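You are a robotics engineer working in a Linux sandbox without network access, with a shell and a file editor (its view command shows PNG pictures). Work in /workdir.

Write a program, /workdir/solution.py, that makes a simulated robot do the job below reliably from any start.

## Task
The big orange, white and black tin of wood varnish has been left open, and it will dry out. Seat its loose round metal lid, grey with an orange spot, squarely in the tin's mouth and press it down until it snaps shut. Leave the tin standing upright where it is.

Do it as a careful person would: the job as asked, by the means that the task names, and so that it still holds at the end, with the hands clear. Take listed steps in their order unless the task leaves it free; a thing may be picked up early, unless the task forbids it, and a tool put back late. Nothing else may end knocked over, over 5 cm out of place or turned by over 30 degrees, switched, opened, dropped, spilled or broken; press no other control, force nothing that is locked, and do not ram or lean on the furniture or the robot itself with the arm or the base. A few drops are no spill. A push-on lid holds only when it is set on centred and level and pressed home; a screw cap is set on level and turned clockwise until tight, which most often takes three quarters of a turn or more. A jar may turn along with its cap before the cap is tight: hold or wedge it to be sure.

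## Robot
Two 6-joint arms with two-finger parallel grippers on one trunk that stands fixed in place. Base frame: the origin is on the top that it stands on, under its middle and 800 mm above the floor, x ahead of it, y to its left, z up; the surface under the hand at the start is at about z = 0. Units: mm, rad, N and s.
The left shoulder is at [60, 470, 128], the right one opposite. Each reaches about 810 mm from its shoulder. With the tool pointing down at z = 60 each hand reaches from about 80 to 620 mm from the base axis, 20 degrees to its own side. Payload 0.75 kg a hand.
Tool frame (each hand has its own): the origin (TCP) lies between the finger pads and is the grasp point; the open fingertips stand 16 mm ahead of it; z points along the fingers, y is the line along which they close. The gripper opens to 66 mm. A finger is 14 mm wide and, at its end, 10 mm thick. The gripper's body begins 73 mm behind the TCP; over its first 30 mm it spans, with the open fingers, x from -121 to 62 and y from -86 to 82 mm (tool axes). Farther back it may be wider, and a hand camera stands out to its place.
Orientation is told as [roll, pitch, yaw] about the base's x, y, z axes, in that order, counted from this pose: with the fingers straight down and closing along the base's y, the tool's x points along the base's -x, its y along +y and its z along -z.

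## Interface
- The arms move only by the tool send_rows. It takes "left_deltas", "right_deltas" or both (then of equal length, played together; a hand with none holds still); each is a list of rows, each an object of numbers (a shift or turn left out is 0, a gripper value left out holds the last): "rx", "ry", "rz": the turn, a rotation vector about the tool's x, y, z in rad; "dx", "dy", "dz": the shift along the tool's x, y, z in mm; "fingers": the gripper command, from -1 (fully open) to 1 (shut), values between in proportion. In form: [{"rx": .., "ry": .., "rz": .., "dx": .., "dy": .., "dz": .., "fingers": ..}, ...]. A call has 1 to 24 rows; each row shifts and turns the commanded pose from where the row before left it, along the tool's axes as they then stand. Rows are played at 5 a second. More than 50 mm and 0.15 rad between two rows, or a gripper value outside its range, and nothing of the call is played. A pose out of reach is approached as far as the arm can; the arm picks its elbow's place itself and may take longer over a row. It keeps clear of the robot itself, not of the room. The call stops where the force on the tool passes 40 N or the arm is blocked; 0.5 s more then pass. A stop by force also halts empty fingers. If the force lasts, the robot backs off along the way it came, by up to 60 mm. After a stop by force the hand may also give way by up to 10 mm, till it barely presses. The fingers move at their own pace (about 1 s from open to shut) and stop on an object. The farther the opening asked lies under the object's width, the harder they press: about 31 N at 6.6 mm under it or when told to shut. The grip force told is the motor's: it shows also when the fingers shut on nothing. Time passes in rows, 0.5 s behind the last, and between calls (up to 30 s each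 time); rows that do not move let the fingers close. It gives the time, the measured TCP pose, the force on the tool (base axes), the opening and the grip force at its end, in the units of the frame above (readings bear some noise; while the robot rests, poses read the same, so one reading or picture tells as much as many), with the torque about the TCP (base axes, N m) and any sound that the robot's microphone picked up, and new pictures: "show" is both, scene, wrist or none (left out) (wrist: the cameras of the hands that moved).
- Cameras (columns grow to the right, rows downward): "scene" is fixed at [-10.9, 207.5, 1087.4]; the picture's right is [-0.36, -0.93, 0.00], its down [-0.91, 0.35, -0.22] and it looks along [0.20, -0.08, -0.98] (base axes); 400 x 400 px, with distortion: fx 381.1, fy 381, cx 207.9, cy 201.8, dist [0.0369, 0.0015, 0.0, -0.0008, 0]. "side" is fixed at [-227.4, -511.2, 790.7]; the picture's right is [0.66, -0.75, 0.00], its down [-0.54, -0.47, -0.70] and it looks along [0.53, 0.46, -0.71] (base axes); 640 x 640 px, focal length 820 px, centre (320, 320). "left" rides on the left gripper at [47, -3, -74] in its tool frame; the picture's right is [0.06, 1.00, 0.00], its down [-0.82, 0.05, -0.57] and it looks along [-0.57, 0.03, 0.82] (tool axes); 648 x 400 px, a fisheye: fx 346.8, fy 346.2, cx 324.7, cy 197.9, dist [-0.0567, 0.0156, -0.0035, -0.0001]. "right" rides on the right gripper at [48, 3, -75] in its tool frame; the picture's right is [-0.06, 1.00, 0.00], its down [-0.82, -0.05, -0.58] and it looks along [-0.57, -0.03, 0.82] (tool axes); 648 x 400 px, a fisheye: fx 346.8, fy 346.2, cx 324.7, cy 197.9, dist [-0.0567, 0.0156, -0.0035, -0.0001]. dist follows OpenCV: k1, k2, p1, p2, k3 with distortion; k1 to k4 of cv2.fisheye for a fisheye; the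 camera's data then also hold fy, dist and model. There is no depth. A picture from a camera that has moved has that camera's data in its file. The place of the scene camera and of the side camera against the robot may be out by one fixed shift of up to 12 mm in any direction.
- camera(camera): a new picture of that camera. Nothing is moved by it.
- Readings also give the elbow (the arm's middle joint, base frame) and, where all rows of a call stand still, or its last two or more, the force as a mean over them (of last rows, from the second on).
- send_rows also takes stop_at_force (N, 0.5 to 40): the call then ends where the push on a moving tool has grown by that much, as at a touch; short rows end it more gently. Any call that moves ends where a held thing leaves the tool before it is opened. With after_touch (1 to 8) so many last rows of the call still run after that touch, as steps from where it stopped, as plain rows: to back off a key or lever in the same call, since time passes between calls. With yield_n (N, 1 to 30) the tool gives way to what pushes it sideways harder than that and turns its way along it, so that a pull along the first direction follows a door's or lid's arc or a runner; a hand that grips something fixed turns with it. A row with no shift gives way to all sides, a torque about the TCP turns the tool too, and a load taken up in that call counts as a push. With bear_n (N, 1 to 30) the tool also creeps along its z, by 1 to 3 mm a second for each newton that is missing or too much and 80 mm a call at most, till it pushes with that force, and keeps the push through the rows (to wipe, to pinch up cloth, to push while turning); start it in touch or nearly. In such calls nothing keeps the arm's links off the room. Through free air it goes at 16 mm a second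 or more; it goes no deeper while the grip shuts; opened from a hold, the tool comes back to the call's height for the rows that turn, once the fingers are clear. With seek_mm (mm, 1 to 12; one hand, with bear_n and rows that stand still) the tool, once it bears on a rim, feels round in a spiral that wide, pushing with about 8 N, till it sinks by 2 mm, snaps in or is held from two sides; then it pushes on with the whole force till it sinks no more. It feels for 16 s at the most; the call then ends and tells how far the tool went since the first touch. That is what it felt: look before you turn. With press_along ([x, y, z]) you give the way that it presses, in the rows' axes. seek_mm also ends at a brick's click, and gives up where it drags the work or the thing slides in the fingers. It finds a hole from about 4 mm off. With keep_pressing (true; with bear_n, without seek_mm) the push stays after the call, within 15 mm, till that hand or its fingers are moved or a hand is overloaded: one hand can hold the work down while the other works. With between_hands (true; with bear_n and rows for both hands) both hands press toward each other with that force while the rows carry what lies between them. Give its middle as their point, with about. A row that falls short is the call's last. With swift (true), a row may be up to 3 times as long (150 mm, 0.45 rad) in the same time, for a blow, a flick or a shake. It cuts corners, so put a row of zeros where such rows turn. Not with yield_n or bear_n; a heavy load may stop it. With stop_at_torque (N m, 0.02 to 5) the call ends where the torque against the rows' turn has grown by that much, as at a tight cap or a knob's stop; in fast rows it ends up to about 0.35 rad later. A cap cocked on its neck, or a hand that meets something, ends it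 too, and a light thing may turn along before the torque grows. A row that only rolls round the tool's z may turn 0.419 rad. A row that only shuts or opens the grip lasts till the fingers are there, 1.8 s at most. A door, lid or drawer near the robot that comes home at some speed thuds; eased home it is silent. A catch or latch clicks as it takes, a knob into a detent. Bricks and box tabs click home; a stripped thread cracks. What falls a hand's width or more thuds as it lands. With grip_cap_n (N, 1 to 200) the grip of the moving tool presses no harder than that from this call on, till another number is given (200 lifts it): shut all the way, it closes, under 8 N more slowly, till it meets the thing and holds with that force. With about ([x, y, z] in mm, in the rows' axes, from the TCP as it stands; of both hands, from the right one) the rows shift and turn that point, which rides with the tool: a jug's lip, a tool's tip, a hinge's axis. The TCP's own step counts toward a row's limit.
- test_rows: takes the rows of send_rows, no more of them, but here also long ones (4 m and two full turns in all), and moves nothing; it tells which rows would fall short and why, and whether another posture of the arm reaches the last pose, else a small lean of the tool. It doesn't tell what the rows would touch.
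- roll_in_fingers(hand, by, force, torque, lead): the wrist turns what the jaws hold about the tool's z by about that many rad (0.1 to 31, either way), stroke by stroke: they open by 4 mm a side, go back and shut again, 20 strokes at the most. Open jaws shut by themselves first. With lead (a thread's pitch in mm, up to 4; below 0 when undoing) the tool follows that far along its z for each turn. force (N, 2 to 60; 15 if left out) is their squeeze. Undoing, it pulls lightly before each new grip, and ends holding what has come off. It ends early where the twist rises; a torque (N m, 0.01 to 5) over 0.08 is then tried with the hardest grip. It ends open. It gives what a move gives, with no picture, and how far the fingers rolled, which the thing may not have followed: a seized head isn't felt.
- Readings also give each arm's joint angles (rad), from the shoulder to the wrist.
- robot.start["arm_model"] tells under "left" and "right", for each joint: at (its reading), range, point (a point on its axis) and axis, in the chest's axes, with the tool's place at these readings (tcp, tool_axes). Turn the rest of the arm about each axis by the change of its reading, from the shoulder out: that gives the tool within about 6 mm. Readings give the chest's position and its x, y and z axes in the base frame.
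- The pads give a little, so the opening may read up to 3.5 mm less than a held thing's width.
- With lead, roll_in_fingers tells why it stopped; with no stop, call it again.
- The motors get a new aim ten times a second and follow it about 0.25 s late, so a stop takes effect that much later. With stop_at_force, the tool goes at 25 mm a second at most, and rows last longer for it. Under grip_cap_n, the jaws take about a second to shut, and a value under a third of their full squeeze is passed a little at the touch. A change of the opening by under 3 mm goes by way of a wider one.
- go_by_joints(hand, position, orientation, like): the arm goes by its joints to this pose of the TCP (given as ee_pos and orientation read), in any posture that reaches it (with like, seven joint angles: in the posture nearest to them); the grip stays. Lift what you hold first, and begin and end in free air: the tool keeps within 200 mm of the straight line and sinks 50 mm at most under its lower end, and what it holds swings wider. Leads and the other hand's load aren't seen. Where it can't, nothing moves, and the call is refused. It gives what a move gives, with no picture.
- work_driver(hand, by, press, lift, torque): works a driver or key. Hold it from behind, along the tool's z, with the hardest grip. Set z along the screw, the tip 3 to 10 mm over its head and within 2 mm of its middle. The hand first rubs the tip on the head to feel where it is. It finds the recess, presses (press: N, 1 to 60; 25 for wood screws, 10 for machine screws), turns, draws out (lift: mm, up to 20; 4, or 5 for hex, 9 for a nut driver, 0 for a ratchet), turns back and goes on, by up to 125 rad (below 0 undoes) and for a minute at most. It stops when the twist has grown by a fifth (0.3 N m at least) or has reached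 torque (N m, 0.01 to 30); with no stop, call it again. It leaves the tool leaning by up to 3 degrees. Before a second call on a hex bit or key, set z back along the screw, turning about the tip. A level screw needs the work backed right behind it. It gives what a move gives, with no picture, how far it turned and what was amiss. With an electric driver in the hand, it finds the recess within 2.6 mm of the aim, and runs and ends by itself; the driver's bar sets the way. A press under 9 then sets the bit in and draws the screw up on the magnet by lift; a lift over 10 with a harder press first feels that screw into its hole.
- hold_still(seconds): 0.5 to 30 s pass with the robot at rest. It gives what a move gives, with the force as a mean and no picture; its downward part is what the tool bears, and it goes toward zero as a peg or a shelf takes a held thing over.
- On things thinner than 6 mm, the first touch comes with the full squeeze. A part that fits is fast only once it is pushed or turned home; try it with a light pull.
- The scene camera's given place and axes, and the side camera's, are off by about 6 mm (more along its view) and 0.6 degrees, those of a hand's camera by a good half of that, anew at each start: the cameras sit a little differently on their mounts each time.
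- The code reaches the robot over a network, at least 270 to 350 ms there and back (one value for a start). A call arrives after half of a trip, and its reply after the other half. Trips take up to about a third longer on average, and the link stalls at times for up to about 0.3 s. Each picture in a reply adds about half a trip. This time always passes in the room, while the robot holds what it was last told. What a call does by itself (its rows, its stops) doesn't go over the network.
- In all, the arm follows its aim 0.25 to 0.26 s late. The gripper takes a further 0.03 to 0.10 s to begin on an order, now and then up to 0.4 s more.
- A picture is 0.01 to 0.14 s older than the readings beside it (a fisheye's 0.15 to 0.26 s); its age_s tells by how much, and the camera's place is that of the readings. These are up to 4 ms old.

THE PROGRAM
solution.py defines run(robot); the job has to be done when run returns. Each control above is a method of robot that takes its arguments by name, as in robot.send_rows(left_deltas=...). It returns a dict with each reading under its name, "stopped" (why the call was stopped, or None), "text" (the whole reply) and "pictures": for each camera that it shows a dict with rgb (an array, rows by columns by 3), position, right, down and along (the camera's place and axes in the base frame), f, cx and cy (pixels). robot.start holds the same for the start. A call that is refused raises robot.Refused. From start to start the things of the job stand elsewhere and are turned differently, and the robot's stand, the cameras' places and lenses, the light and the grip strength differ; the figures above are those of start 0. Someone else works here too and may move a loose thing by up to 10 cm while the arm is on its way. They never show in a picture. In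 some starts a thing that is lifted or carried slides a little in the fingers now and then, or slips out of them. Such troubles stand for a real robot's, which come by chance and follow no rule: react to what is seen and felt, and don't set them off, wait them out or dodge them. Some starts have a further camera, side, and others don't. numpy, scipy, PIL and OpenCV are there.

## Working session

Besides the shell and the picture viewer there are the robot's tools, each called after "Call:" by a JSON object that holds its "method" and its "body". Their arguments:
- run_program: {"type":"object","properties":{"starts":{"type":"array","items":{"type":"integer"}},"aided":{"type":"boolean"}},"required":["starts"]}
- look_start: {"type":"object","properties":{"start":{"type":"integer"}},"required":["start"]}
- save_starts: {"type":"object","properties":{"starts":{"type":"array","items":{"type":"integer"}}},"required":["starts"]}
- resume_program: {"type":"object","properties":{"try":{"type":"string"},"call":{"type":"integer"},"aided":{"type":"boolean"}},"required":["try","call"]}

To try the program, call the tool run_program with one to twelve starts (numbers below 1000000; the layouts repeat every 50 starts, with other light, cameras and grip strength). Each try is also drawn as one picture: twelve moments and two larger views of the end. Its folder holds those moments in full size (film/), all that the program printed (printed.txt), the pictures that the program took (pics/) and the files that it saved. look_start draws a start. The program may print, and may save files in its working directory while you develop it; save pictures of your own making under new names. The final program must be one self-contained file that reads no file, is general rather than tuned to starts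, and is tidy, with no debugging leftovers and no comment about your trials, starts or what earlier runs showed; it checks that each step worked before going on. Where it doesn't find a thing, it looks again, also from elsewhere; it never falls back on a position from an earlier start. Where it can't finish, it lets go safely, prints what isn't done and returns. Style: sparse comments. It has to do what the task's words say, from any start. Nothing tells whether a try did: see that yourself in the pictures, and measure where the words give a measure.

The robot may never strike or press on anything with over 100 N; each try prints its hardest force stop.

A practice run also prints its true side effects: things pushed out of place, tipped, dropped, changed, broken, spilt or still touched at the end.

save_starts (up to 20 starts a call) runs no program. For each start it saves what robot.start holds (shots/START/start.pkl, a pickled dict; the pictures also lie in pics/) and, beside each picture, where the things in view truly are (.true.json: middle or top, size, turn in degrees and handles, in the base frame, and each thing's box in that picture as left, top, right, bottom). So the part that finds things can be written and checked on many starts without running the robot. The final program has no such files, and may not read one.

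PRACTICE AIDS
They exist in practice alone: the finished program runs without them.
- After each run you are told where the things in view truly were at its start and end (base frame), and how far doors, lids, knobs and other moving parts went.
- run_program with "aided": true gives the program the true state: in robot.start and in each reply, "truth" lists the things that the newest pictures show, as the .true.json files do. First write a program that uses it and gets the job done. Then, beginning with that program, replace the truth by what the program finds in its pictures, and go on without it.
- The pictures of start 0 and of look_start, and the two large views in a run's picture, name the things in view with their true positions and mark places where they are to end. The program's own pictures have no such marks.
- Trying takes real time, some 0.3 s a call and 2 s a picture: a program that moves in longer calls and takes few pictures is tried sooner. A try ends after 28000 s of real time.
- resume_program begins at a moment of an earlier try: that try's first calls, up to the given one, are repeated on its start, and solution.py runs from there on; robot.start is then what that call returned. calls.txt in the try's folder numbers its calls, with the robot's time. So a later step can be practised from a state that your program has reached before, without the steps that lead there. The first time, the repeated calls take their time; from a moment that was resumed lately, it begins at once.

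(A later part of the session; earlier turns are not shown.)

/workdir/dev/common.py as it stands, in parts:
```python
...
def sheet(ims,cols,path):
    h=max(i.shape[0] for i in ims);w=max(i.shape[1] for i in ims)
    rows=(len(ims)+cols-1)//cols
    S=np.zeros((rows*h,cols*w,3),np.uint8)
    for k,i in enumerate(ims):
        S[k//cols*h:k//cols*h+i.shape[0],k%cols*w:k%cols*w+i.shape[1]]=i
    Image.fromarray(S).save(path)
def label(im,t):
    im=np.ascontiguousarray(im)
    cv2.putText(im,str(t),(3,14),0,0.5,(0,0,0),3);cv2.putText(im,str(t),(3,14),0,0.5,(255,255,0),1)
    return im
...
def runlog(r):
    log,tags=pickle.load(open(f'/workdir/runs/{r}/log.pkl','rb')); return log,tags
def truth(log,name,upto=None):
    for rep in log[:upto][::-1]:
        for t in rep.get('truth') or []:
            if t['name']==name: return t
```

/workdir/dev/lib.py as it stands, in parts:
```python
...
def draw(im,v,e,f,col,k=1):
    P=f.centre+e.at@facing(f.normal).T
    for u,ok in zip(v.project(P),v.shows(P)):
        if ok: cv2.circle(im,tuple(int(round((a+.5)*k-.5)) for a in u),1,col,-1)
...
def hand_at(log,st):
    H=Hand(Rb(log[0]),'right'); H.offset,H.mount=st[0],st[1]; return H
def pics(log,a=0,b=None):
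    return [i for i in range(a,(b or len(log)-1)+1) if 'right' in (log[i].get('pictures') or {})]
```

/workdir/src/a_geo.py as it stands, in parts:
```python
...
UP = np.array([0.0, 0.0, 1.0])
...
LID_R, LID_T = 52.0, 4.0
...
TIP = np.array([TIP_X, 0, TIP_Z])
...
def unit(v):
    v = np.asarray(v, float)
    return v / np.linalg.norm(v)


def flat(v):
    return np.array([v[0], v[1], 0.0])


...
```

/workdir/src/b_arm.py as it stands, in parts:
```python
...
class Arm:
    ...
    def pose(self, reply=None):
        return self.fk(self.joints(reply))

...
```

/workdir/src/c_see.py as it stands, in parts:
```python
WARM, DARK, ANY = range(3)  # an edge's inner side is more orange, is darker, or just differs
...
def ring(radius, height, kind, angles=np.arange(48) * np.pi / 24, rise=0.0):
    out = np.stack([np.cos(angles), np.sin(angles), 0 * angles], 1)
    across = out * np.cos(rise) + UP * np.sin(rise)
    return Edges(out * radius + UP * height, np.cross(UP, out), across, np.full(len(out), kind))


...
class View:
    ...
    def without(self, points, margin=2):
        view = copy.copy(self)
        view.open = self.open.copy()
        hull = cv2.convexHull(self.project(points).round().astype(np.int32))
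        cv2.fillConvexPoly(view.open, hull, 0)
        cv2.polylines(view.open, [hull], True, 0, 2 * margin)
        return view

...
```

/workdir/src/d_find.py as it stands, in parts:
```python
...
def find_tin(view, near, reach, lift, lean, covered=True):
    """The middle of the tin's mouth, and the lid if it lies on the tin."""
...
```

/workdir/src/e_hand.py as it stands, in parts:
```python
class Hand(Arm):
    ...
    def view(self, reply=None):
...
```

```bash
cd /workdir && cat src/c_see.py src/d_find.py src/e_hand.py
```

```text
WARM, DARK, ANY = range(3)  # an edge's inner side is more orange, is darker, or just differs
Edges = namedtuple("Edges", "at along across kind")
Found = namedtuple("Found", "centre normal score edges")


def ring(radius, height, kind, angles=np.arange(48) * np.pi / 24, rise=0.0):
    out = np.stack([np.cos(angles), np.sin(angles), 0 * angles], 1)
    across = out * np.cos(rise) + UP * np.sin(rise)
    return Edges(out * radius + UP * height, np.cross(UP, out), across, np.full(len(out), kind))


def joined(parts):
    return Edges(*(np.concatenate(field) for field in zip(*parts)))


def tin_edges(eye):
    """The edges that the tin shows to an eye, both counted from the middle of its mouth."""
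    toward, away = bearing(eye), np.hypot(eye[0], eye[1])
    half = np.arccos(min(1, TIN_R / away))
    parts = [ring(MOUTH_R, 0, WARM), ring(RIM_R, 0, ANY, toward + np.linspace(half, 2 * np.pi - half, 32))]
    if away - TIN_R > 0.2 * eye[2]:
        near = toward + np.linspace(-half, half, 24) * 0.85
        parts += [ring(BODY_R, BAND_Z, WARM, near, np.pi / 2), ring(FOOT_R, 1 - TIN_H, ANY, near[::2], -np.pi / 4)]
        for height in np.linspace(-12, 12 - TIN_H, 8):
            sides = ring(BODY_R, height, ANY, toward + np.array([-half, half]))
            parts.append(sides._replace(along=np.array([UP, UP])))
    return joined(parts)


def finger_edges(width):
    parts, s = [], np.linspace(0.2, 0.8, 8)[:, None]
    for side in (-1, 1):
        corners = np.array([[10.0, 4.2, 11.8], [8.7, 0, TIP_Z], [-1.6, 0, TIP_Z], [-2.9, 0, 5.0]])
        corners = (corners + [0, width / 2, 0]) * [1, side, 1]
        outward = np.array([[0, 1.0, 1], [0, -1, 0], [0, -1, 0]]) * [1, side, 1]
        for a, b, out in zip(corners, corners[1:], outward):
            parts.append(Edges(a + (b - a) * s, unit(b - a) + 0 * s, unit(out) + 0 * s, np.full(len(s), DARK)))
    return joined(parts)


SPOT = ring(SPOT_R, 0, WARM)
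LID_FACE = joined([ring(EDGE_R, 0, ANY), SPOT])
LID_BACK = ring(EDGE_R, 0, DARK)
TIN_TOP = joined([ring(MOUTH_R, 0, WARM), ring(RIM_R, 0, ANY)])


def sample(image, uv):
    spots = uv.reshape(-1, 2).astype(np.float32)
    spots = np.pad(spots, ((0, -len(spots) % 1024), (0, 0))).reshape(-1, 1024, 2)
    values = cv2.remap(image, spots, None, cv2.INTER_LINEAR, borderMode=cv2.BORDER_REPLICATE)
    return values.ravel()[:uv.size // 2].reshape(uv.shape[:-1])


class View:
    """A picture with its camera, and the parts of it that nothing covers."""

    def __init__(self, picture, shift=0.0, spin=np.eye(3)):
        self.eye = spin @ picture["position"] + shift
        self.axes = spin @ np.array([picture["right"], picture["down"], picture["along"]]).T
        self.focal = np.array([picture["f"], picture.get("fy", picture["f"])])
        self.middle = np.array([picture["cx"], picture["cy"]])
        self.dist = np.array(picture.get("dist", [0] * 5), float)
        self.fisheye = picture.get("model") == "fisheye"
        rgb = cv2.GaussianBlur(picture["rgb"].astype(np.float32), (0, 0), 0.7)
        self.light = np.log(rgb.mean(2) + 15) / 0.25
        self.warm = (rgb[..., 0] - rgb[..., 2]) / 30
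        self.open = np.pad(np.ones_like(self.warm)[2:-2, 2:-2], 2)

    def project(self, points):
        x, y, z = np.moveaxis((points - self.eye) @ self.axes, -1, 0)
        k = self.dist
        if self.fisheye:
            r = np.hypot(x, y) + 1e-9
            t = np.minimum(np.arctan2(r, z), 1.4)
            gain = t * np.polyval([k[3], k[2], k[1], k[0], 1], t * t) / r
            u, v = x * gain, y * gain
        else:
            x, y = x / z, y / z
            r = x * x + y * y
            gain = np.polyval([k[4], k[1], k[0], 1], r)
            u = x * gain + 2 * k[2] * x * y + k[3] * (r + 2 * x * x)
            v = y * gain + 2 * k[3] * x * y + k[2] * (r + 2 * y * y)
        return np.stack([u, v], -1) * self.focal + self.middle

    def shows(self, points):
        return sample(self.open, self.project(points)) > 0.5

    def without(self, points, margin=2):
        view = copy.copy(self)
        view.open = self.open.copy()
        hull = cv2.convexHull(self.project(points).round().astype(np.int32))
        cv2.fillConvexPoly(view.open, hull, 0)
        cv2.polylines(view.open, [hull], True, 0, 2 * margin)
        return view

    def contrast(self, kind, inner, outer):
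        warm = sample(self.warm, inner) - sample(self.warm, outer)
        light = sample(self.light, outer) - sample(self.light, inner)
        return np.where(kind == WARM, warm, np.where(kind == DARK, light, np.abs(light)))

    def scores(self, edges, centres, axes, reach):
        """How well the edges show, from 0 to 1, at each of many poses."""
        at = centres[:, None] + edges.at @ np.swapaxes(axes, -1, -2)
        reach = max(reach, 1.3 * np.linalg.norm(centres.mean(0) - self.eye) / self.focal[0])
        across = reach * edges.across @ np.swapaxes(axes, -1, -2)
        inner, outer = self.project(at - across), self.project(at + across)
        seen = sample(self.open, (inner + outer) / 2) > 0.5
        votes = np.clip(self.contrast(edges.kind, inner, outer), -1, 1)
        votes = np.where(edges.kind == ANY, 1.5 * votes - 0.5, votes)
        return (votes * seen).sum(1) / np.maximum(seen.sum(1) + 4, 0.5 * len(edges.at))

    def search(self, edges, centres, normals=UP[None], reach=3.0):
        scores = self.scores(edges, centres, np.array([facing(n) for n in normals]), reach)
        best = scores.argmax()
        return Found(centres[best % len(centres)], normals[best % len(normals)], scores[best], edges)

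    def rate(self, edges, found, reach=2.0):
        return self.search(edges, found.centre[None], found.normal[None], reach).score

    def fit(self, edges, guess, lean=0.02, lift=20.0, reaches=(4, 3, 2, 1.5, 1.5)):
        """Refines a place and a normal; lean and lift tell how far off the normal and the height may be."""
        base, x = facing(guess.normal), np.r_[guess.centre, 0, 0]
        units = np.array([1, 1, 1, 0.01, 0.01])
        prior = 1 / np.array([20, 20, lift, lean, lean])

        def pixels(x, offset=0.0):
            return self.project(x[:3] + (edges.at + offset) @ (base @ turn([x[3], x[4], 0])).T)

        for reach in reaches:
            uv = pixels(x)
            along = pixels(x, edges.along) - uv
            normal = along[:, ::-1] * [1, -1] / np.linalg.norm(along, axis=1, keepdims=True)
            normal *= np.sign(((pixels(x, edges.across) - uv) * normal).sum(1))[:, None]
            width = max(1.5, reach * self.focal[0] / np.linalg.norm(x[:3] - self.eye))
            steps = np.arange(-width, width, 0.25)
            line = uv[:, None] + normal[:, None] * steps[:, None]
            strength = self.contrast(edges.kind[:, None], line - normal[:, None], line + normal[:, None])
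            best = (strength * np.exp(-0.5 * (steps / width) ** 2)).argmax(1)
            target = line[np.arange(len(uv)), best]
            trust = np.clip(strength[np.arange(len(uv)), best] * 2 - 0.3, 0, 1) * (sample(self.open, target) > 0.5)
            trust *= np.where(edges.kind == WARM, 4, 1)
            slopes = np.stack([((pixels(x + d) - uv) * normal).sum(1) for d in np.diag(units)], 1) / units
            step = np.zeros(5)
            for _ in range(6):
                miss = steps[best] - slopes @ step
                weighted = slopes.T * trust / (1 + (miss / max(0.5, width / 4)) ** 2)
                step = np.linalg.solve(weighted @ slopes + np.diag(prior ** 2),
                                       weighted @ steps[best] - prior ** 2 * (x - np.r_[guess.centre, 0, 0]))
            x = x + step
        found = Found(x[:3], (base @ turn([x[3], x[4], 0]))[:, 2], 0.0, edges)
        return found._replace(score=self.rate(edges, found))


def grid(middle, half, step, heights=(0,)):
    side = np.arange(-(half // step), half // step + 1) * step
    points = np.stack(np.meshgrid(side, side, heights), -1).reshape(-1, 3)
    return middle + points[np.hypot(points[:, 0], points[:, 1]) <= half]


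def outline(found, radius):
    return found.centre + ring(radius, 0, ANY).at @ facing(found.normal).T


def tin_hull(top):
    return np.vstack([top + ring(RIM_R, height, ANY).at for height in (0, -TIN_H / 2, -TIN_H)])


def locate(view, edges, near, reach, lift):
    """The best place for a level thing within reach of a point, and within lift of its height."""
    places = grid(near, reach, 5, np.arange(-(lift // 12), lift // 12 + 1) * 12)
    uv = view.project(places)
    inside = (np.abs(uv - view.middle) < view.middle + 20).all(1)
    places = places[inside & (np.hypot(places[:, 0], places[:, 1]) > POST_R + 20)]
    if not len(places):
        return Found(near, UP, 0.0, edges)
    rough = view.search(edges, places, reach=4)
    return view.search(edges, grid(rough.centre, 6, 2, np.array([-1, -0.5, 0, 0.5, 1]) * min(lift, 8)), reach=2)


def has_spot(view, lid):
    spot, face = (sample(view.warm, view.project(outline(lid, radius))) for radius in (9, 30))
    return view.rate(SPOT, lid) > 0.55 and np.percentile(spot, 30) > np.percentile(face, 75) + 0.5


def find_face(view, near, reach, lift, lean):
    """A level lid with its spot up."""
    lid = view.fit(LID_FACE, locate(view, LID_FACE, near, reach, lift), lean, lift / 4)
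    return lid if lid.score > 0.5 and has_spot(view, lid) else None


def find_back(view, near, reach, lift, lean):
    """A level lid with its plain side up."""
    lid = view.fit(LID_BACK, locate(view, LID_BACK, near, reach, lift), lean, lift / 4)
    face = view.project(grid(lid.centre, 36, 6))
    seen = sample(view.open, face) > 0.5
    if lid.score < 0.68 or seen.mean() < 0.7:
        return None
    return lid if np.ptp(sample(view.warm, face)[seen]) < 1.5 else None


def find_tin(view, near, reach, lift, lean, covered=True):
    """The middle of the tin's mouth, and the lid if it lies on the tin."""
    lid = find_face(view, near + UP * FACE_Z, reach + TIN_R, lift, lean) if covered else None
    if lid:
        view = view.without(outline(lid, EDGE_R + 0.5), 1)
        under = lid.centre - UP * FACE_Z
        tin = locate(view, tin_edges(view.eye - under), under, TIN_R + 8, 0)._replace(normal=lid.normal)
        lift, lean = 3.0, lean / 2
    else:
        edges = TIN_TOP if unit(view.eye - near)[2] > 0.6 else tin_edges(view.eye - near)
        tin = view.fit(edges, locate(view, edges, near, reach, lift), lean, lift / 2)
    edges = tin_edges(view.eye - tin.centre)
    tin = view.fit(edges, tin, lean, lift / 4)
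    return (tin if tin.score > (0.25 if lid else 0.5) else None), lid


def find_leaning(view, top, edges):
    around, tilt = (a.ravel() for a in np.meshgrid(np.radians(np.arange(0, 360, 3)), np.radians(np.arange(48, 91, 3))))
    out = np.stack([np.cos(around), np.sin(around), 0 * around], 1)
    normals = out * np.sin(tilt)[:, None] + UP * np.cos(tilt)[:, None]
    slopes = UP * np.sin(tilt)[:, None] - out * np.cos(tilt)[:, None]
    centres = top - UP * TIN_H + out * (TIN_R + 2 * LID_R * np.cos(tilt))[:, None] + slopes * LID_R + normals * FACE_Z
    sight = view.eye - centres
    shown = (sight * normals).sum(1) > 0.3 * np.linalg.norm(sight, axis=1)
    shown &= (sight * out).sum(1) > 0
    if not shown.any():
        return None
    return refit_leaning(view, view.search(edges, centres[shown], normals[shown]))


def refit_leaning(view, lid):
    near = view.search(lid.edges, grid(lid.centre, 8, 2, (-4, -2, 0, 2, 4)), lid.normal[None], 2)
    lid = view.fit(lid.edges, near, 0.05, 2.0)
    if lid.edges is LID_FACE:
        return lid if lid.score > 0.5 and has_spot(view, lid) else None
    return lid if lid.score > 0.75 else None


def find_lying(view, top, near, reach, lift, lean):
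    """The lid flat on the table, either way up."""
    beside, near = view.without(tin_hull(top), 1), flat(near) + UP * FACE_Z
    return find_face(beside, near, reach, lift, lean) or find_back(beside, near, reach, lift, lean)


def is_leaning(lid):
    return lid.normal[2] < 0.8


def is_on_tin(lid):
    return lid.centre[2] > 0.8 * TIN_H


class Table:
    """Tells bare table from the things on it, by the scene picture."""

    def __init__(self, view, top, lid):
        for known in [tin_hull(top), flat(top) + ring(95, 0, ANY).at] + ([outline(lid, LID_R)] if lid else []):
            view = view.without(known, 3)
        tint = view.warm * 30 / np.exp(view.light / 4)
        around = view.project(grid(flat(top), 220, 10))
        around = around[sample(view.open, around) > 0.5]
        light = sample(view.light, around)
        usual = np.percentile(light, 60)
        odd = (tint > np.median(sample(tint, around)[light >= usual]) + 0.13) | (view.light < usual - 3.6)
        odd = cv2.morphologyEx((odd * view.open).astype(np.uint8), cv2.MORPH_OPEN, np.ones((2, 2), np.uint8))
        self.view, self.gap = view, cv2.distanceTransform(1 - odd, cv2.DIST_L2, 3)

    def room(self, points):
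        """How far the nearest of some points is from anything else on the table, or from its near edge."""
        if not len(points):
            return np.inf
        below = points * [1, 1, 0]
        scale = np.linalg.norm(below - self.view.eye, axis=1) / self.view.focal[0]
        return min((sample(self.gap, self.view.project(below)) * scale).min(), below[:, 0].min() + 50)


class Hand(Arm):
    """An arm with its camera, which picks its own poses and ways around the tin."""

    CAMERA = np.array([48.0, 3.0, -75.0])
    SIGHT = frame([-np.sin(0.28), 0, np.cos(0.28)], [1, 0, 0])

    def __init__(self, robot, side):
        super().__init__(robot, side)
        self.mount = np.zeros(3)
        self.load = np.zeros((0, 3))

    def points(self, poses, width):
        shape = np.vstack([hand_points(width), self.load])
        return np.array([p + shape @ R.T for p, R in poses])

    def strain(self, poses, width):
        """How near some poses come to the joints' ends and to the robot itself; infinite if too near."""
        joints = np.array([self.ik(p, R) for p, R in poses])
        margin = min(map(self.margin, joints))
        if margin < 0.03 or np.abs(np.diff(joints, axis=0)).max(initial=0) > 2:
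            return np.inf
        x, y, z = self.points(poses, width).reshape(-1, 3).T
        gap = min((np.hypot(x, y) - np.where(z < 110, POST_R, 30)).min(),
                  np.hypot(x - self.shoulder[0], y - self.shoulder[1]).min() - 80)
        return np.inf if gap < 15 else 5 * max(0, 0.4 - margin) + max(0, 50 - gap) / 25

    def route(self, p, R):
        """The way to a pose, over the top of the things on the table."""
        way = self.sweep(p, R)
        lows = self.points(way, MAX_OPEN)[..., 2].min(1)
        way = [(a + UP * max(0, SAFE_Z - low), b) for (a, b), low in zip(way, lows)]
        return self.line(*way[0]) + way[1:] + self.line(p, R, start=way[-1])

    def travel(self, p, R, **options):
        way = self.route(p, R)
        if not np.isfinite(self.strain(way, self.width)):
            stop = self.rest()
            self.follow(self.route(*stop))
            way = self.route(p, R)
        self.follow(way, **options)

    def rest(self):
        return self.shoulder + [250, -20 * np.sign(self.shoulder[1]), 180], frame(-UP, [-1, 0, 0])

    def aimed(self, target, direction, distance, roll):
        R = frame(direction, heading(roll)) @ self.SIGHT.T
        return target - direction * distance - R @ self.CAMERA, R

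    def holds(self):
        return self.width == 0 and 1.2 < self.read("opening") < 9

    def view(self, reply=None):
        reply = reply or self.reply
        (p0, R0), (p, R) = self.told(reply), self.pose(reply)
        view = View(reply["pictures"][self.side], p - R @ R0.T @ p0 + R @ self.mount, R @ R0.T)
        half = reply[f"{self.side}_opening"] / 2
        finger = [(x, half + y, TIP_Z - d)
                  for d in (0, 45) for x in (-2 - 0.17 * d, 9 + 0.33 * d) for y in (0, 2 + 0.55 * d)]
        for part in (np.array(finger), block((-20, 18), (half, half + 70), (-60, -42))):
            for side in (-1, 1):
                view = view.without(p + part * [1, side, 1] @ R.T, 4)
        return view

    def find_mount(self, replies):
        """Where the camera truly sits, from where it sees the fingertips."""
        shifts = []
        for reply in replies:
            p, R = self.told(reply)
            view = View(reply["pictures"][self.side], -R.T @ p, R.T)
            edges = finger_edges(reply[f"{self.side}_opening"])
            rough = view.search(edges, grid(np.zeros(3), 11, 1, np.arange(-10.5, 11, 1.5)), reach=0.8)
            tips = view.fit(edges, rough, 1e-4, reaches=(1.2, 0.8, 0.6, 0.6))
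            if tips.score > 0.75:
                shifts.append(-tips.centre)
        if shifts:
            self.mount = np.median(shifts, 0)

    def find_offsets(self, replies, near, covered, lift, lean):
        """Fits the joints' offsets to several looks at the tin. Returns the tin's place, and their spread in mm."""
        marks = []
        for reply in replies:
            view, (p, R) = self.view(reply), self.pose(reply)
            for k, found in enumerate(find_tin(view, near, 30 + lift, lift, lean, covered)):
                if found and found.score > 0.5:
                    ray = unit(found.centre - view.eye)
                    marks.append((k, self.joints(reply) - self.offset, (found.centre - p) @ R, found.normal @ R, ray))
        if len(marks) < 2:
            raise Setback("the hand's camera doesn't find the tin")

        def misses(x):
            out = []
            for k, q, centre, normal, ray in marks:
                p, R = self.fk(q + x[:6])
                miss = p + R @ centre - np.r_[x[6 + 2 * k:8 + 2 * k], TIN_H + k * FACE_Z]
                out += [(miss - ray * (miss @ ray) / 2) / 2, (R @ normal)[:2] / (0.06 if ray[2] < -0.92 else 0.02)]
            return np.concatenate(out)

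        def errors(x):
            out, likely = misses(x), [0.02, 0.02, 0.02, 0.06, 0.04, 0.06]
            return np.r_[out / (1 + out ** 2 / 2) ** 0.25, x[:6] / likely, (x[6:8] - x[8:]) / 100]

        x = least_squares(errors, np.r_[self.offset, near[:2], near[:2]], x_scale="jac").x
        self.aim = self.aim + x[:6] - self.offset
        self.offset = x[:6]
        return np.r_[x[6:8], TIN_H], 2 * np.linalg.norm(misses(x).reshape(-1, 5)[:, :3], axis=1).max()
```

```bash
cd /workdir; cat dev/spy.py dev/tr.py dev/cl.py dev/lib.py dev/ed.py
```

```text
import pickle, time, traceback
np.set_printoptions(precision=1, suppress=True, linewidth=200)
class Spy:
    def __init__(s,r): s.r=r; s.start=r.start; s.Refused=r.Refused; s.log=[r.start]; s.tags=[]
    def __getattr__(s,n):
        def f(*a,**k):
            rep=getattr(s.r,n)(*a,**k); s.log.append(rep)
            if rep.get('stopped'): print('STOP',len(s.log)-1,rep['stopped'][:140])
            if rep.get('heard'): print('HEARD',len(s.log)-1,rep['heard'])
            return rep
        return f
    def thing(s,name):
        for rep in s.log[::-1]:
            for t in (rep.get('truth') or []):
                if t['name']==name: return t
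def _wrap(name):
    f=getattr(Job,name)
    def g(self,*a,**k):
        b=self.robot; n0=len(b.log); r=None
        st=(self.arm.offset.copy(),self.arm.mount.copy(),self.tin,self.scene_shift.copy())
        try:
            r=f(self,*a,**k); return r
        finally:
            b.tags.append((name,n0,len(b.log)-1,st)); m=''
            T,L=b.thing('wood varnish tin'),b.thing('lid')
            if name=='prepare': m='off %s'%np.degrees(self.arm.offset)
            if name=='survey' and r:
                m='%s %s t%.0f home %s'%('F' if r.edges is LID_FACE else 'B',r.centre-flat(self.tin),np.degrees(np.arccos(r.normal[2])),(self.tin-self.home)[:2])
                if T and L: m+=' | %s t%d'%(np.array(L['centre'])-flat(T['centre']),L['tilt'])
            if name=='look_close' and r: m='fix %s %.2f'%(r.centre-a[0].centre,r.score)
            if name in('raise_flat','take_leaning'): m='open %.1f'%self.arm.read('opening')
            print(name,len(b.log)-1,m)
    setattr(Job,name,g)
for _n in ('prepare','survey','look_close','drag','raise_flat','take_leaning','lay','centre','press'): _wrap(_n)
_run=run
def run(robot):
    b=Spy(robot)
    try: _run(b)
    except Exception: traceback.print_exc(limit=-4); print(traceback.format_exc(limit=-4))
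    pickle.dump((b.log,b.tags),open('log.pkl','wb'))
from lib import *
import sys
# tr.py run stage [nth]: trace of a stage
r,stage=sys.argv[1:3]; log,tags=runlog(r)
for t in [t for t in tags if t[0]==stage][int(sys.argv[3]) if len(sys.argv)>3 else 0:][:1]:
    H=hand_at(log,t[3]); T0=np.array(truth(log,'wood varnish tin',t[1])['centre']); L0=np.array(truth(log,'lid',t[1])['centre'])
    u=unit(flat(T0-L0)); v=np.cross(UP,u); M=np.array([u,v,UP]); O=flat(T0)
    print('u',u,'tin',T0,'mine',t[3][2])
    for i in range(t[1],t[2]+1):
        rep=log[i]
        if 'right_ee_pos' not in rep: continue
        p,R=H.pose(rep); th={x['name']:x for x in rep.get('truth') or []}; L=th.get('lid'); T=th.get('wood varnish tin')
        print(i,'%.1f'%rep['time_s'],'tip',M@(p+R@TIP-flat(t[3][2])),'z',M@R[:,2]*57.3,'op %.1f f %.0f'%(rep['right_opening'],rep['right_finger_force']),'F',M@rep['right_ft_force'],'| lid',(M@(L['centre']-O),L['tilt']) if L else '','tin',(M@(T['centre']-O),T.get('tilt')) if T else '')
from lib import *
import sys
ims=[]
for r in sys.argv[1:]:
    log,tags=runlog(r)
    for t in [t for t in tags if t[0]=='look_close']:
        H=hand_at(log,t[3]); i=t[2]; v=H.view(log[i]); L=truth(log,'lid',i+1); T=flat(truth(log,'wood varnish tin',i+1)['centre'])
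        c=np.array(L['centre'])-T+flat(t[3][2])+UP; n=lidnormal(L,T)
        if L['tilt']>170: f=find_back(v,c,20,12,.02)
        elif L['tilt']<5: f=find_face(v,c,20,12,.02)
        else: f=refit_leaning(v,Found(c,n,0,LID_FACE))
        im=cv2.resize(log[i]['pictures']['right']['rgb'],None,fx=2,fy=2,interpolation=cv2.INTER_CUBIC); im[cv2.resize(v.open,None,fx=2,fy=2)<.5]//=2
        if f:
            draw(im,v,f.edges,f,(0,255,0),2); print(r,i,f.centre-c,np.degrees(f.normal-n),'%.2f'%f.score,end=' ')
            if f.edges is LID_FACE: g=v.fit(SPOT,f,.005,20); print('spot only',g.centre-c,end='')
            print()
        u=np.clip((v.project(c)*2).astype(int),[330,280],[1296-330,800-280]); ims.append(label(im[u[1]-280:u[1]+280,u[0]-330:u[0]+330],f'{r} {i}'))
sheet(ims,3,'v.png')
from common import *
import time
for f in sorted(glob.glob('../src/[a-z]_*.py')): exec(open(f).read())
np.set_printoptions(precision=1, suppress=True, linewidth=200)
STARTS=(1,4,6,13,16,19,24,25,44,49)
class Rb:
    def __init__(s,start): s.start=start
def draw(im,v,e,f,col,k=1):
    P=f.centre+e.at@facing(f.normal).T
    for u,ok in zip(v.project(P),v.shows(P)):
        if ok: cv2.circle(im,tuple(int(round((a+.5)*k-.5)) for a in u),1,col,-1)
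def lidnormal(t,tin):
    if t['tilt']<5 or t['tilt']>175: return UP
    u=unit(flat(np.array(t['centre'])-tin)); a=np.radians(t['tilt']); return u*np.sin(a)+UP*np.cos(a)
def replay(r):
    log,tags=runlog(r); return log,tags
def hand_at(log,st):
    H=Hand(Rb(log[0]),'right'); H.offset,H.mount=st[0],st[1]; return H
def pics(log,a=0,b=None):
    return [i for i in range(a,(b or len(log)-1)+1) if 'right' in (log[i].get('pictures') or {})]
def sub(p,a,b,n=1):
    p='/workdir/src/'+p; s=open(p).read(); assert s.count(a)==n,(p,a,s.count(a)); open(p,'w').write(s.replace(a,b))
def between(p,a,b,new):
    p='/workdir/src/'+p; s=open(p).read(); i=s.index(a); j=s.index(b,i) if b else len(s); open(p,'w').write(s[:i]+new+s[j:])
```

```bash
cd /workdir/dev && cat common.py | head -60; ls ../runs | tail -12; cat ../runs/019_start18/printed.txt; python3 tr.py 019_start18 lay; python3 tr.py 019_start7 lay
```

```text
import pickle,json,glob,os,numpy as np,cv2
from PIL import Image
def load(i):
    s=pickle.load(open(f'/workdir/shots/{i}/start.pkl','rb'))
    th={}
    for f in glob.glob(f'/workdir/shots/{i}/pics/*.true.json'):
        for t in json.load(open(f))['things']: th[t['name']]=t
    return s,th
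def proj(p,P):
    P=np.atleast_2d(np.array(P,float))-np.array(p['position'])
    x,y,z=P@np.array(p['right']),P@np.array(p['down']),P@np.array(p['along'])
    m=p.get('model');d=p.get('dist')
    if m=='fisheye':
        r=np.hypot(x,y)+1e-9;t=np.arctan2(r,z)
        td=t*(1+d[0]*t**2+d[1]*t**4+d[2]*t**6+d[3]*t**8)
        u,v=x/r*td,y/r*td
    else:
        u,v=x/z,y/z
        if d is not None:
            r2=u*u+v*v;k=1+d[0]*r2+d[1]*r2**2+d[4]*r2**3
            u,v=u*k+2*d[2]*u*v+d[3]*(r2+2*u*u),v*k+d[2]*(r2+2*v*v)+2*d[3]*u*v
    return np.stack([p['f']*u+p['cx'],p.get('fy',p['f'])*v+p['cy']],1)
def sheet(ims,cols,path):
    h=max(i.shape[0] for i in ims);w=max(i.shape[1] for i in ims)
    rows=(len(ims)+cols-1)//cols
    S=np.zeros((rows*h,cols*w,3),np.uint8)
    for k,i in enumerate(ims):
        S[k//cols*h:k//cols*h+i.shape[0],k%cols*w:k%cols*w+i.shape[1]]=i
    Image.fromarray(S).save(path)
def label(im,t):
    im=np.ascontiguousarray(im)
    cv2.putText(im,str(t),(3,14),0,0.5,(0,0,0),3);cv2.putText(im,str(t),(3,14),0,0.5,(255,255,0),1)
    return im
def crop(p,P,mm,size):
    uv=proj(p,P)[0];d=np.linalg.norm(np.array(P)-p['position']);r=mm*p['f']/d
    s=size/(2*r)
    M=np.array([[s,0,size/2-uv[0]*s],[0,s,size/2-uv[1]*s]])
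    return cv2.warpAffine(p['rgb'],M,(size,size),flags=cv2.INTER_CUBIC)
def ortho(p,c,half,res,n=None):
    g=np.arange(-half,half,res)+res/2
    X,Y=np.meshgrid(g,g)
    P=np.array(c,float)+np.stack([X.ravel(),-Y.ravel(),0*X.ravel()],1)
    uv=proj(p,P).astype(np.float32).reshape(len(g),len(g),2)
    return cv2.remap(p['rgb'],uv[...,0],uv[...,1],cv2.INTER_CUBIC)
def runlog(r):
    log,tags=pickle.load(open(f'/workdir/runs/{r}/log.pkl','rb')); return log,tags
def truth(log,name,upto=None):
    for rep in log[:upto][::-1]:
        for t in rep.get('truth') or []:
            if t['name']==name: return t
017_start25
017_start4
017_start44
017_start49
017_start6
018_start18
018_start44
018_start7
019_start14
019_start18
019_start4
019_start7
prepare 10 off [-0.  -0.1 -0.6 -2.3  0.1  3.8]
survey 12 F [107.2  -2.    3. ] t1 home [-0.4 -0.2] | [109.  -2.   2.] t0
look_close 13 fix [4.3 1.8 2.8] 0.89
raise_flat 29 open 2.5
STOP 34 stopped in row 1 (right hand): the force on the tool passed its limit at 50 N (the readings are from after the stop); the commanded pose is 
lay 34 
Setback: the arm was stopped: stopped in row 1 (right hand): the force on the tool passed its limit at 50 N (the readings are from after the stop); the commanded pose is now the measured one
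survey 36 F [  3.8  -1.4 120. ] t3 home [-7.4 -7.9] | [ 14.  -9. 119.] t0
look_close 38 fix [0.6 1.4 0.9] 0.84
centre 41 
survey 42 F [  5.6  -4.  120. ] t2 home [-16.2  -1. ] | [  6.  -5. 119.] t0
look_close 43 fix [-0.2  1.4  1.2] 0.81
HEARD 45 snap
centre 46 
survey 47 F [ -0.    0.3 120. ] t6 home [-17.7   3.3] | [  1.   0. 119.] t0
drag 54 
survey 55 F [ -0.3   1.2 120. ] t6 home [-11.4   3.2] | [  1.   0. 119.] t0
drag 61 
survey 62 F [  0.4   0.7 120. ] t1 home [-9.9  3.1] | [  1.   0. 119.] t0
drag 69 
survey 70 F [  0.4   1.  120. ] t3 home [-8.1  2.5] | [  1.   0. 119.] t0
drag 77 
survey 78 F [  0.3   0.9 120. ] t3 home [-7.9  2.2] | [  1.   0. 119.] t0
drag 85 
survey 86 F [  0.3   1.  120. ] t2 home [-7.5  2.2] | [  1.   0. 119.] t0
The lid is shut.
u [-1. -0.  0.] tin [  74. -203.   59.] mine [  94.3 -207.   117. ]
30 85.6 tip [-99.4  44.2 178. ] z [ 47.9 -28.8 -12.6] op 2.5 f 33 F [-4.2 -1.3  5.4] | lid (array([-89.6,  28.4, 166. ]), 13) tin (array([ 0.,  0., 59.]), 0)
31 88.2 tip [-23.8  22.  148.7] z [ 47.7 -28.7 -13.5] op 2.5 f 33 F [-10.2  -3.   -4.5] | lid (array([-12.9,   8.2, 137. ]), 14) tin (array([ 0.,  0., 59.]), 0)
32 89.8 tip [-23.3  21.3 132.5] z [ 48.2 -28.6 -12. ] op 2.5 f 33 F [-5.3 -0.   9.9] | lid (array([-11.9,   8.2, 122. ]), 12) tin (array([ 0.,  0., 59.]), 0)
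33 91.8 tip [-22.   20.8 138.5] z [ 48.3 -28.7 -11. ] op 16.4 f 0 F [-0.7  5.8 22. ] | lid (array([-10.9,   8.2, 122. ]), 11) tin (array([ 0.,  0., 59.]), 0)
34 93.0 tip [-21.   20.4 147.4] z [ 48.4 -29.   -9.8] op 29.1 f 0 F [2.5 2.3 1.8] | lid (array([-10.9,   8.2, 122. ]), 15) tin (array([ 0.,  0., 59.]), 0)
u [-0.7  0.8  0. ] tin [ 104. -192.   59.] mine [ 111.5 -208.5  117. ]
37 94.8 tip [-107.9    5.8  178.6] z [ 55.8   4.  -12.3] op 2.3 f 24 F [ 0.  -0.1  4.9] | lid (array([-100.3,   13.8,  166. ]), 13) tin (array([ 0.,  0., 59.]), 0)
38 97.5 tip [-28.9  -9.3 146.9] z [ 55.7   4.2 -12.9] op 2.3 f 24 F [-3.2 -1.6  6.8] | lid (array([-22. ,   0.5, 134. ]), 13) tin (array([ 0.,  0., 59.]), 0)
39 99.2 tip [-27.7  -7.5 135.1] z [ 55.7   4.2 -12.7] op 2.5 f 24 F [-2.  -3.7 10.3] | lid (array([-20.7,   2. , 123. ]), 13) tin (array([ 0.,  0., 59.]), 0)
40 101.6 tip [-26.7  -8.  141.2] z [ 56.    4.  -11.3] op 16.8 f 0 F [-2.7  2.2 13. ] | lid (array([-20.7,   2. , 122. ]), 13) tin (array([ 0.,  0., 59.]), 0)
41 108.0 tip [-25.7  -7.7 148.4] z [ 56.2   3.7 -10.5] op 32.0 f 0 F [-3.6  6.8 26.4] | lid (array([-20.7,   2. , 122. ]), 13) tin (array([ 0.,  0., 59.]), 0)
42 109.2 tip [-25.2  -7.6 154.9] z [56.4  3.6 -9.6] op 38.1 f 0 F [-0.9  4.1  4.8] | lid (array([-20. ,   1.4, 124. ]), 17) tin (array([ 0.,  0., 59.]), 0)
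```

```bash
cd /workdir/dev && cat > ly.py <<'EOF'
from lib import *
import sys
ims=[]
for r in sys.argv[1:]:
    log,tags=runlog(r)
    for t in [t for t in tags if t[0]=='lay']:
        H=hand_at(log,t[3]); P=pics(log,t[1],t[2])
        if not P: continue
        i=P[0]; v=H.view(log[i]); p,R=H.pose(log[i])
        load=TIP+[0,0,30]+ring(LID_R,0,ANY).at[:,[0,2,1]]
        v=v.without(p+load@R.T,6)
        f=find_tin(v,t[3][2],60,12,.04,False)[0]
        T=np.array(truth(log,'wood varnish tin',i+1)['centre']); L=np.array(truth(log,'lid',i+1)['centre'])
        im=cv2.resize(log[i]['pictures']['right']['rgb'],None,fx=1.5,fy=1.5,interpolation=cv2.INTER_CUBIC); im[cv2.resize(v.open,None,fx=1.5,fy=1.5)<.5]//=2
        if f:
            draw(im,v,f.edges,f,(0,255,0),1.5)
            mid=p+R@(TIP+[0,0,30]); u=unit(flat(R[:,2])); M=np.array([u,np.cross(UP,u),UP])
            print(r,i,'tin',f.centre,'true',T,'score %.2f'%f.score,'lid-tin mine',M@(mid-f.centre),'true',M@(L-T-[0,0,58]),np.degrees(f.normal))
        ims.append(label(im,f'{r} {i}'))
sheet(ims,2,'v.png')
EOF
rm -f v.png; python3 ly.py 019_start18 019_start7 019_start4 018_start18 018_start7
```

```text
019_start18 30 tin [  72.1 -202.5  114.8] true [  74. -203.   59.] score 0.67 lid-tin mine [-100.2  -20.5   56.6] true [-91.4 -21.8  49. ] [ 0.8 -1.  57.3]
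019_start7 37 tin [  98.9 -187.3  115.9] true [ 104. -192.   59.] score 0.70 lid-tin mine [-101.8   19.7   56.2] true [-99.  21.  49.] [-0.3  1.  57.3]
018_start18 39 tin [  64.6 -201.8  112.9] true [  74. -203.   59.] score 0.51 lid-tin mine [-106.8   -9.8   37.8] true [-93.3 -12.4  29. ] [-0.9 -0.5 57.3]
018_start18 41 tin [  69.4 -204.9  114.3] true [  74. -203.   59.] score 0.55 lid-tin mine [-103.4   -8.2   37.8] true [-95.3 -10.4  31. ] [-1.2  0.1 57.3]
018_start18 43 tin [  65.  -202.4  113. ] true [  74. -203.   59.] score 0.54 lid-tin mine [-106.7   -9.2   37.4] true [-93.4 -11.6  29. ] [-0.6 -0.4 57.3]
```

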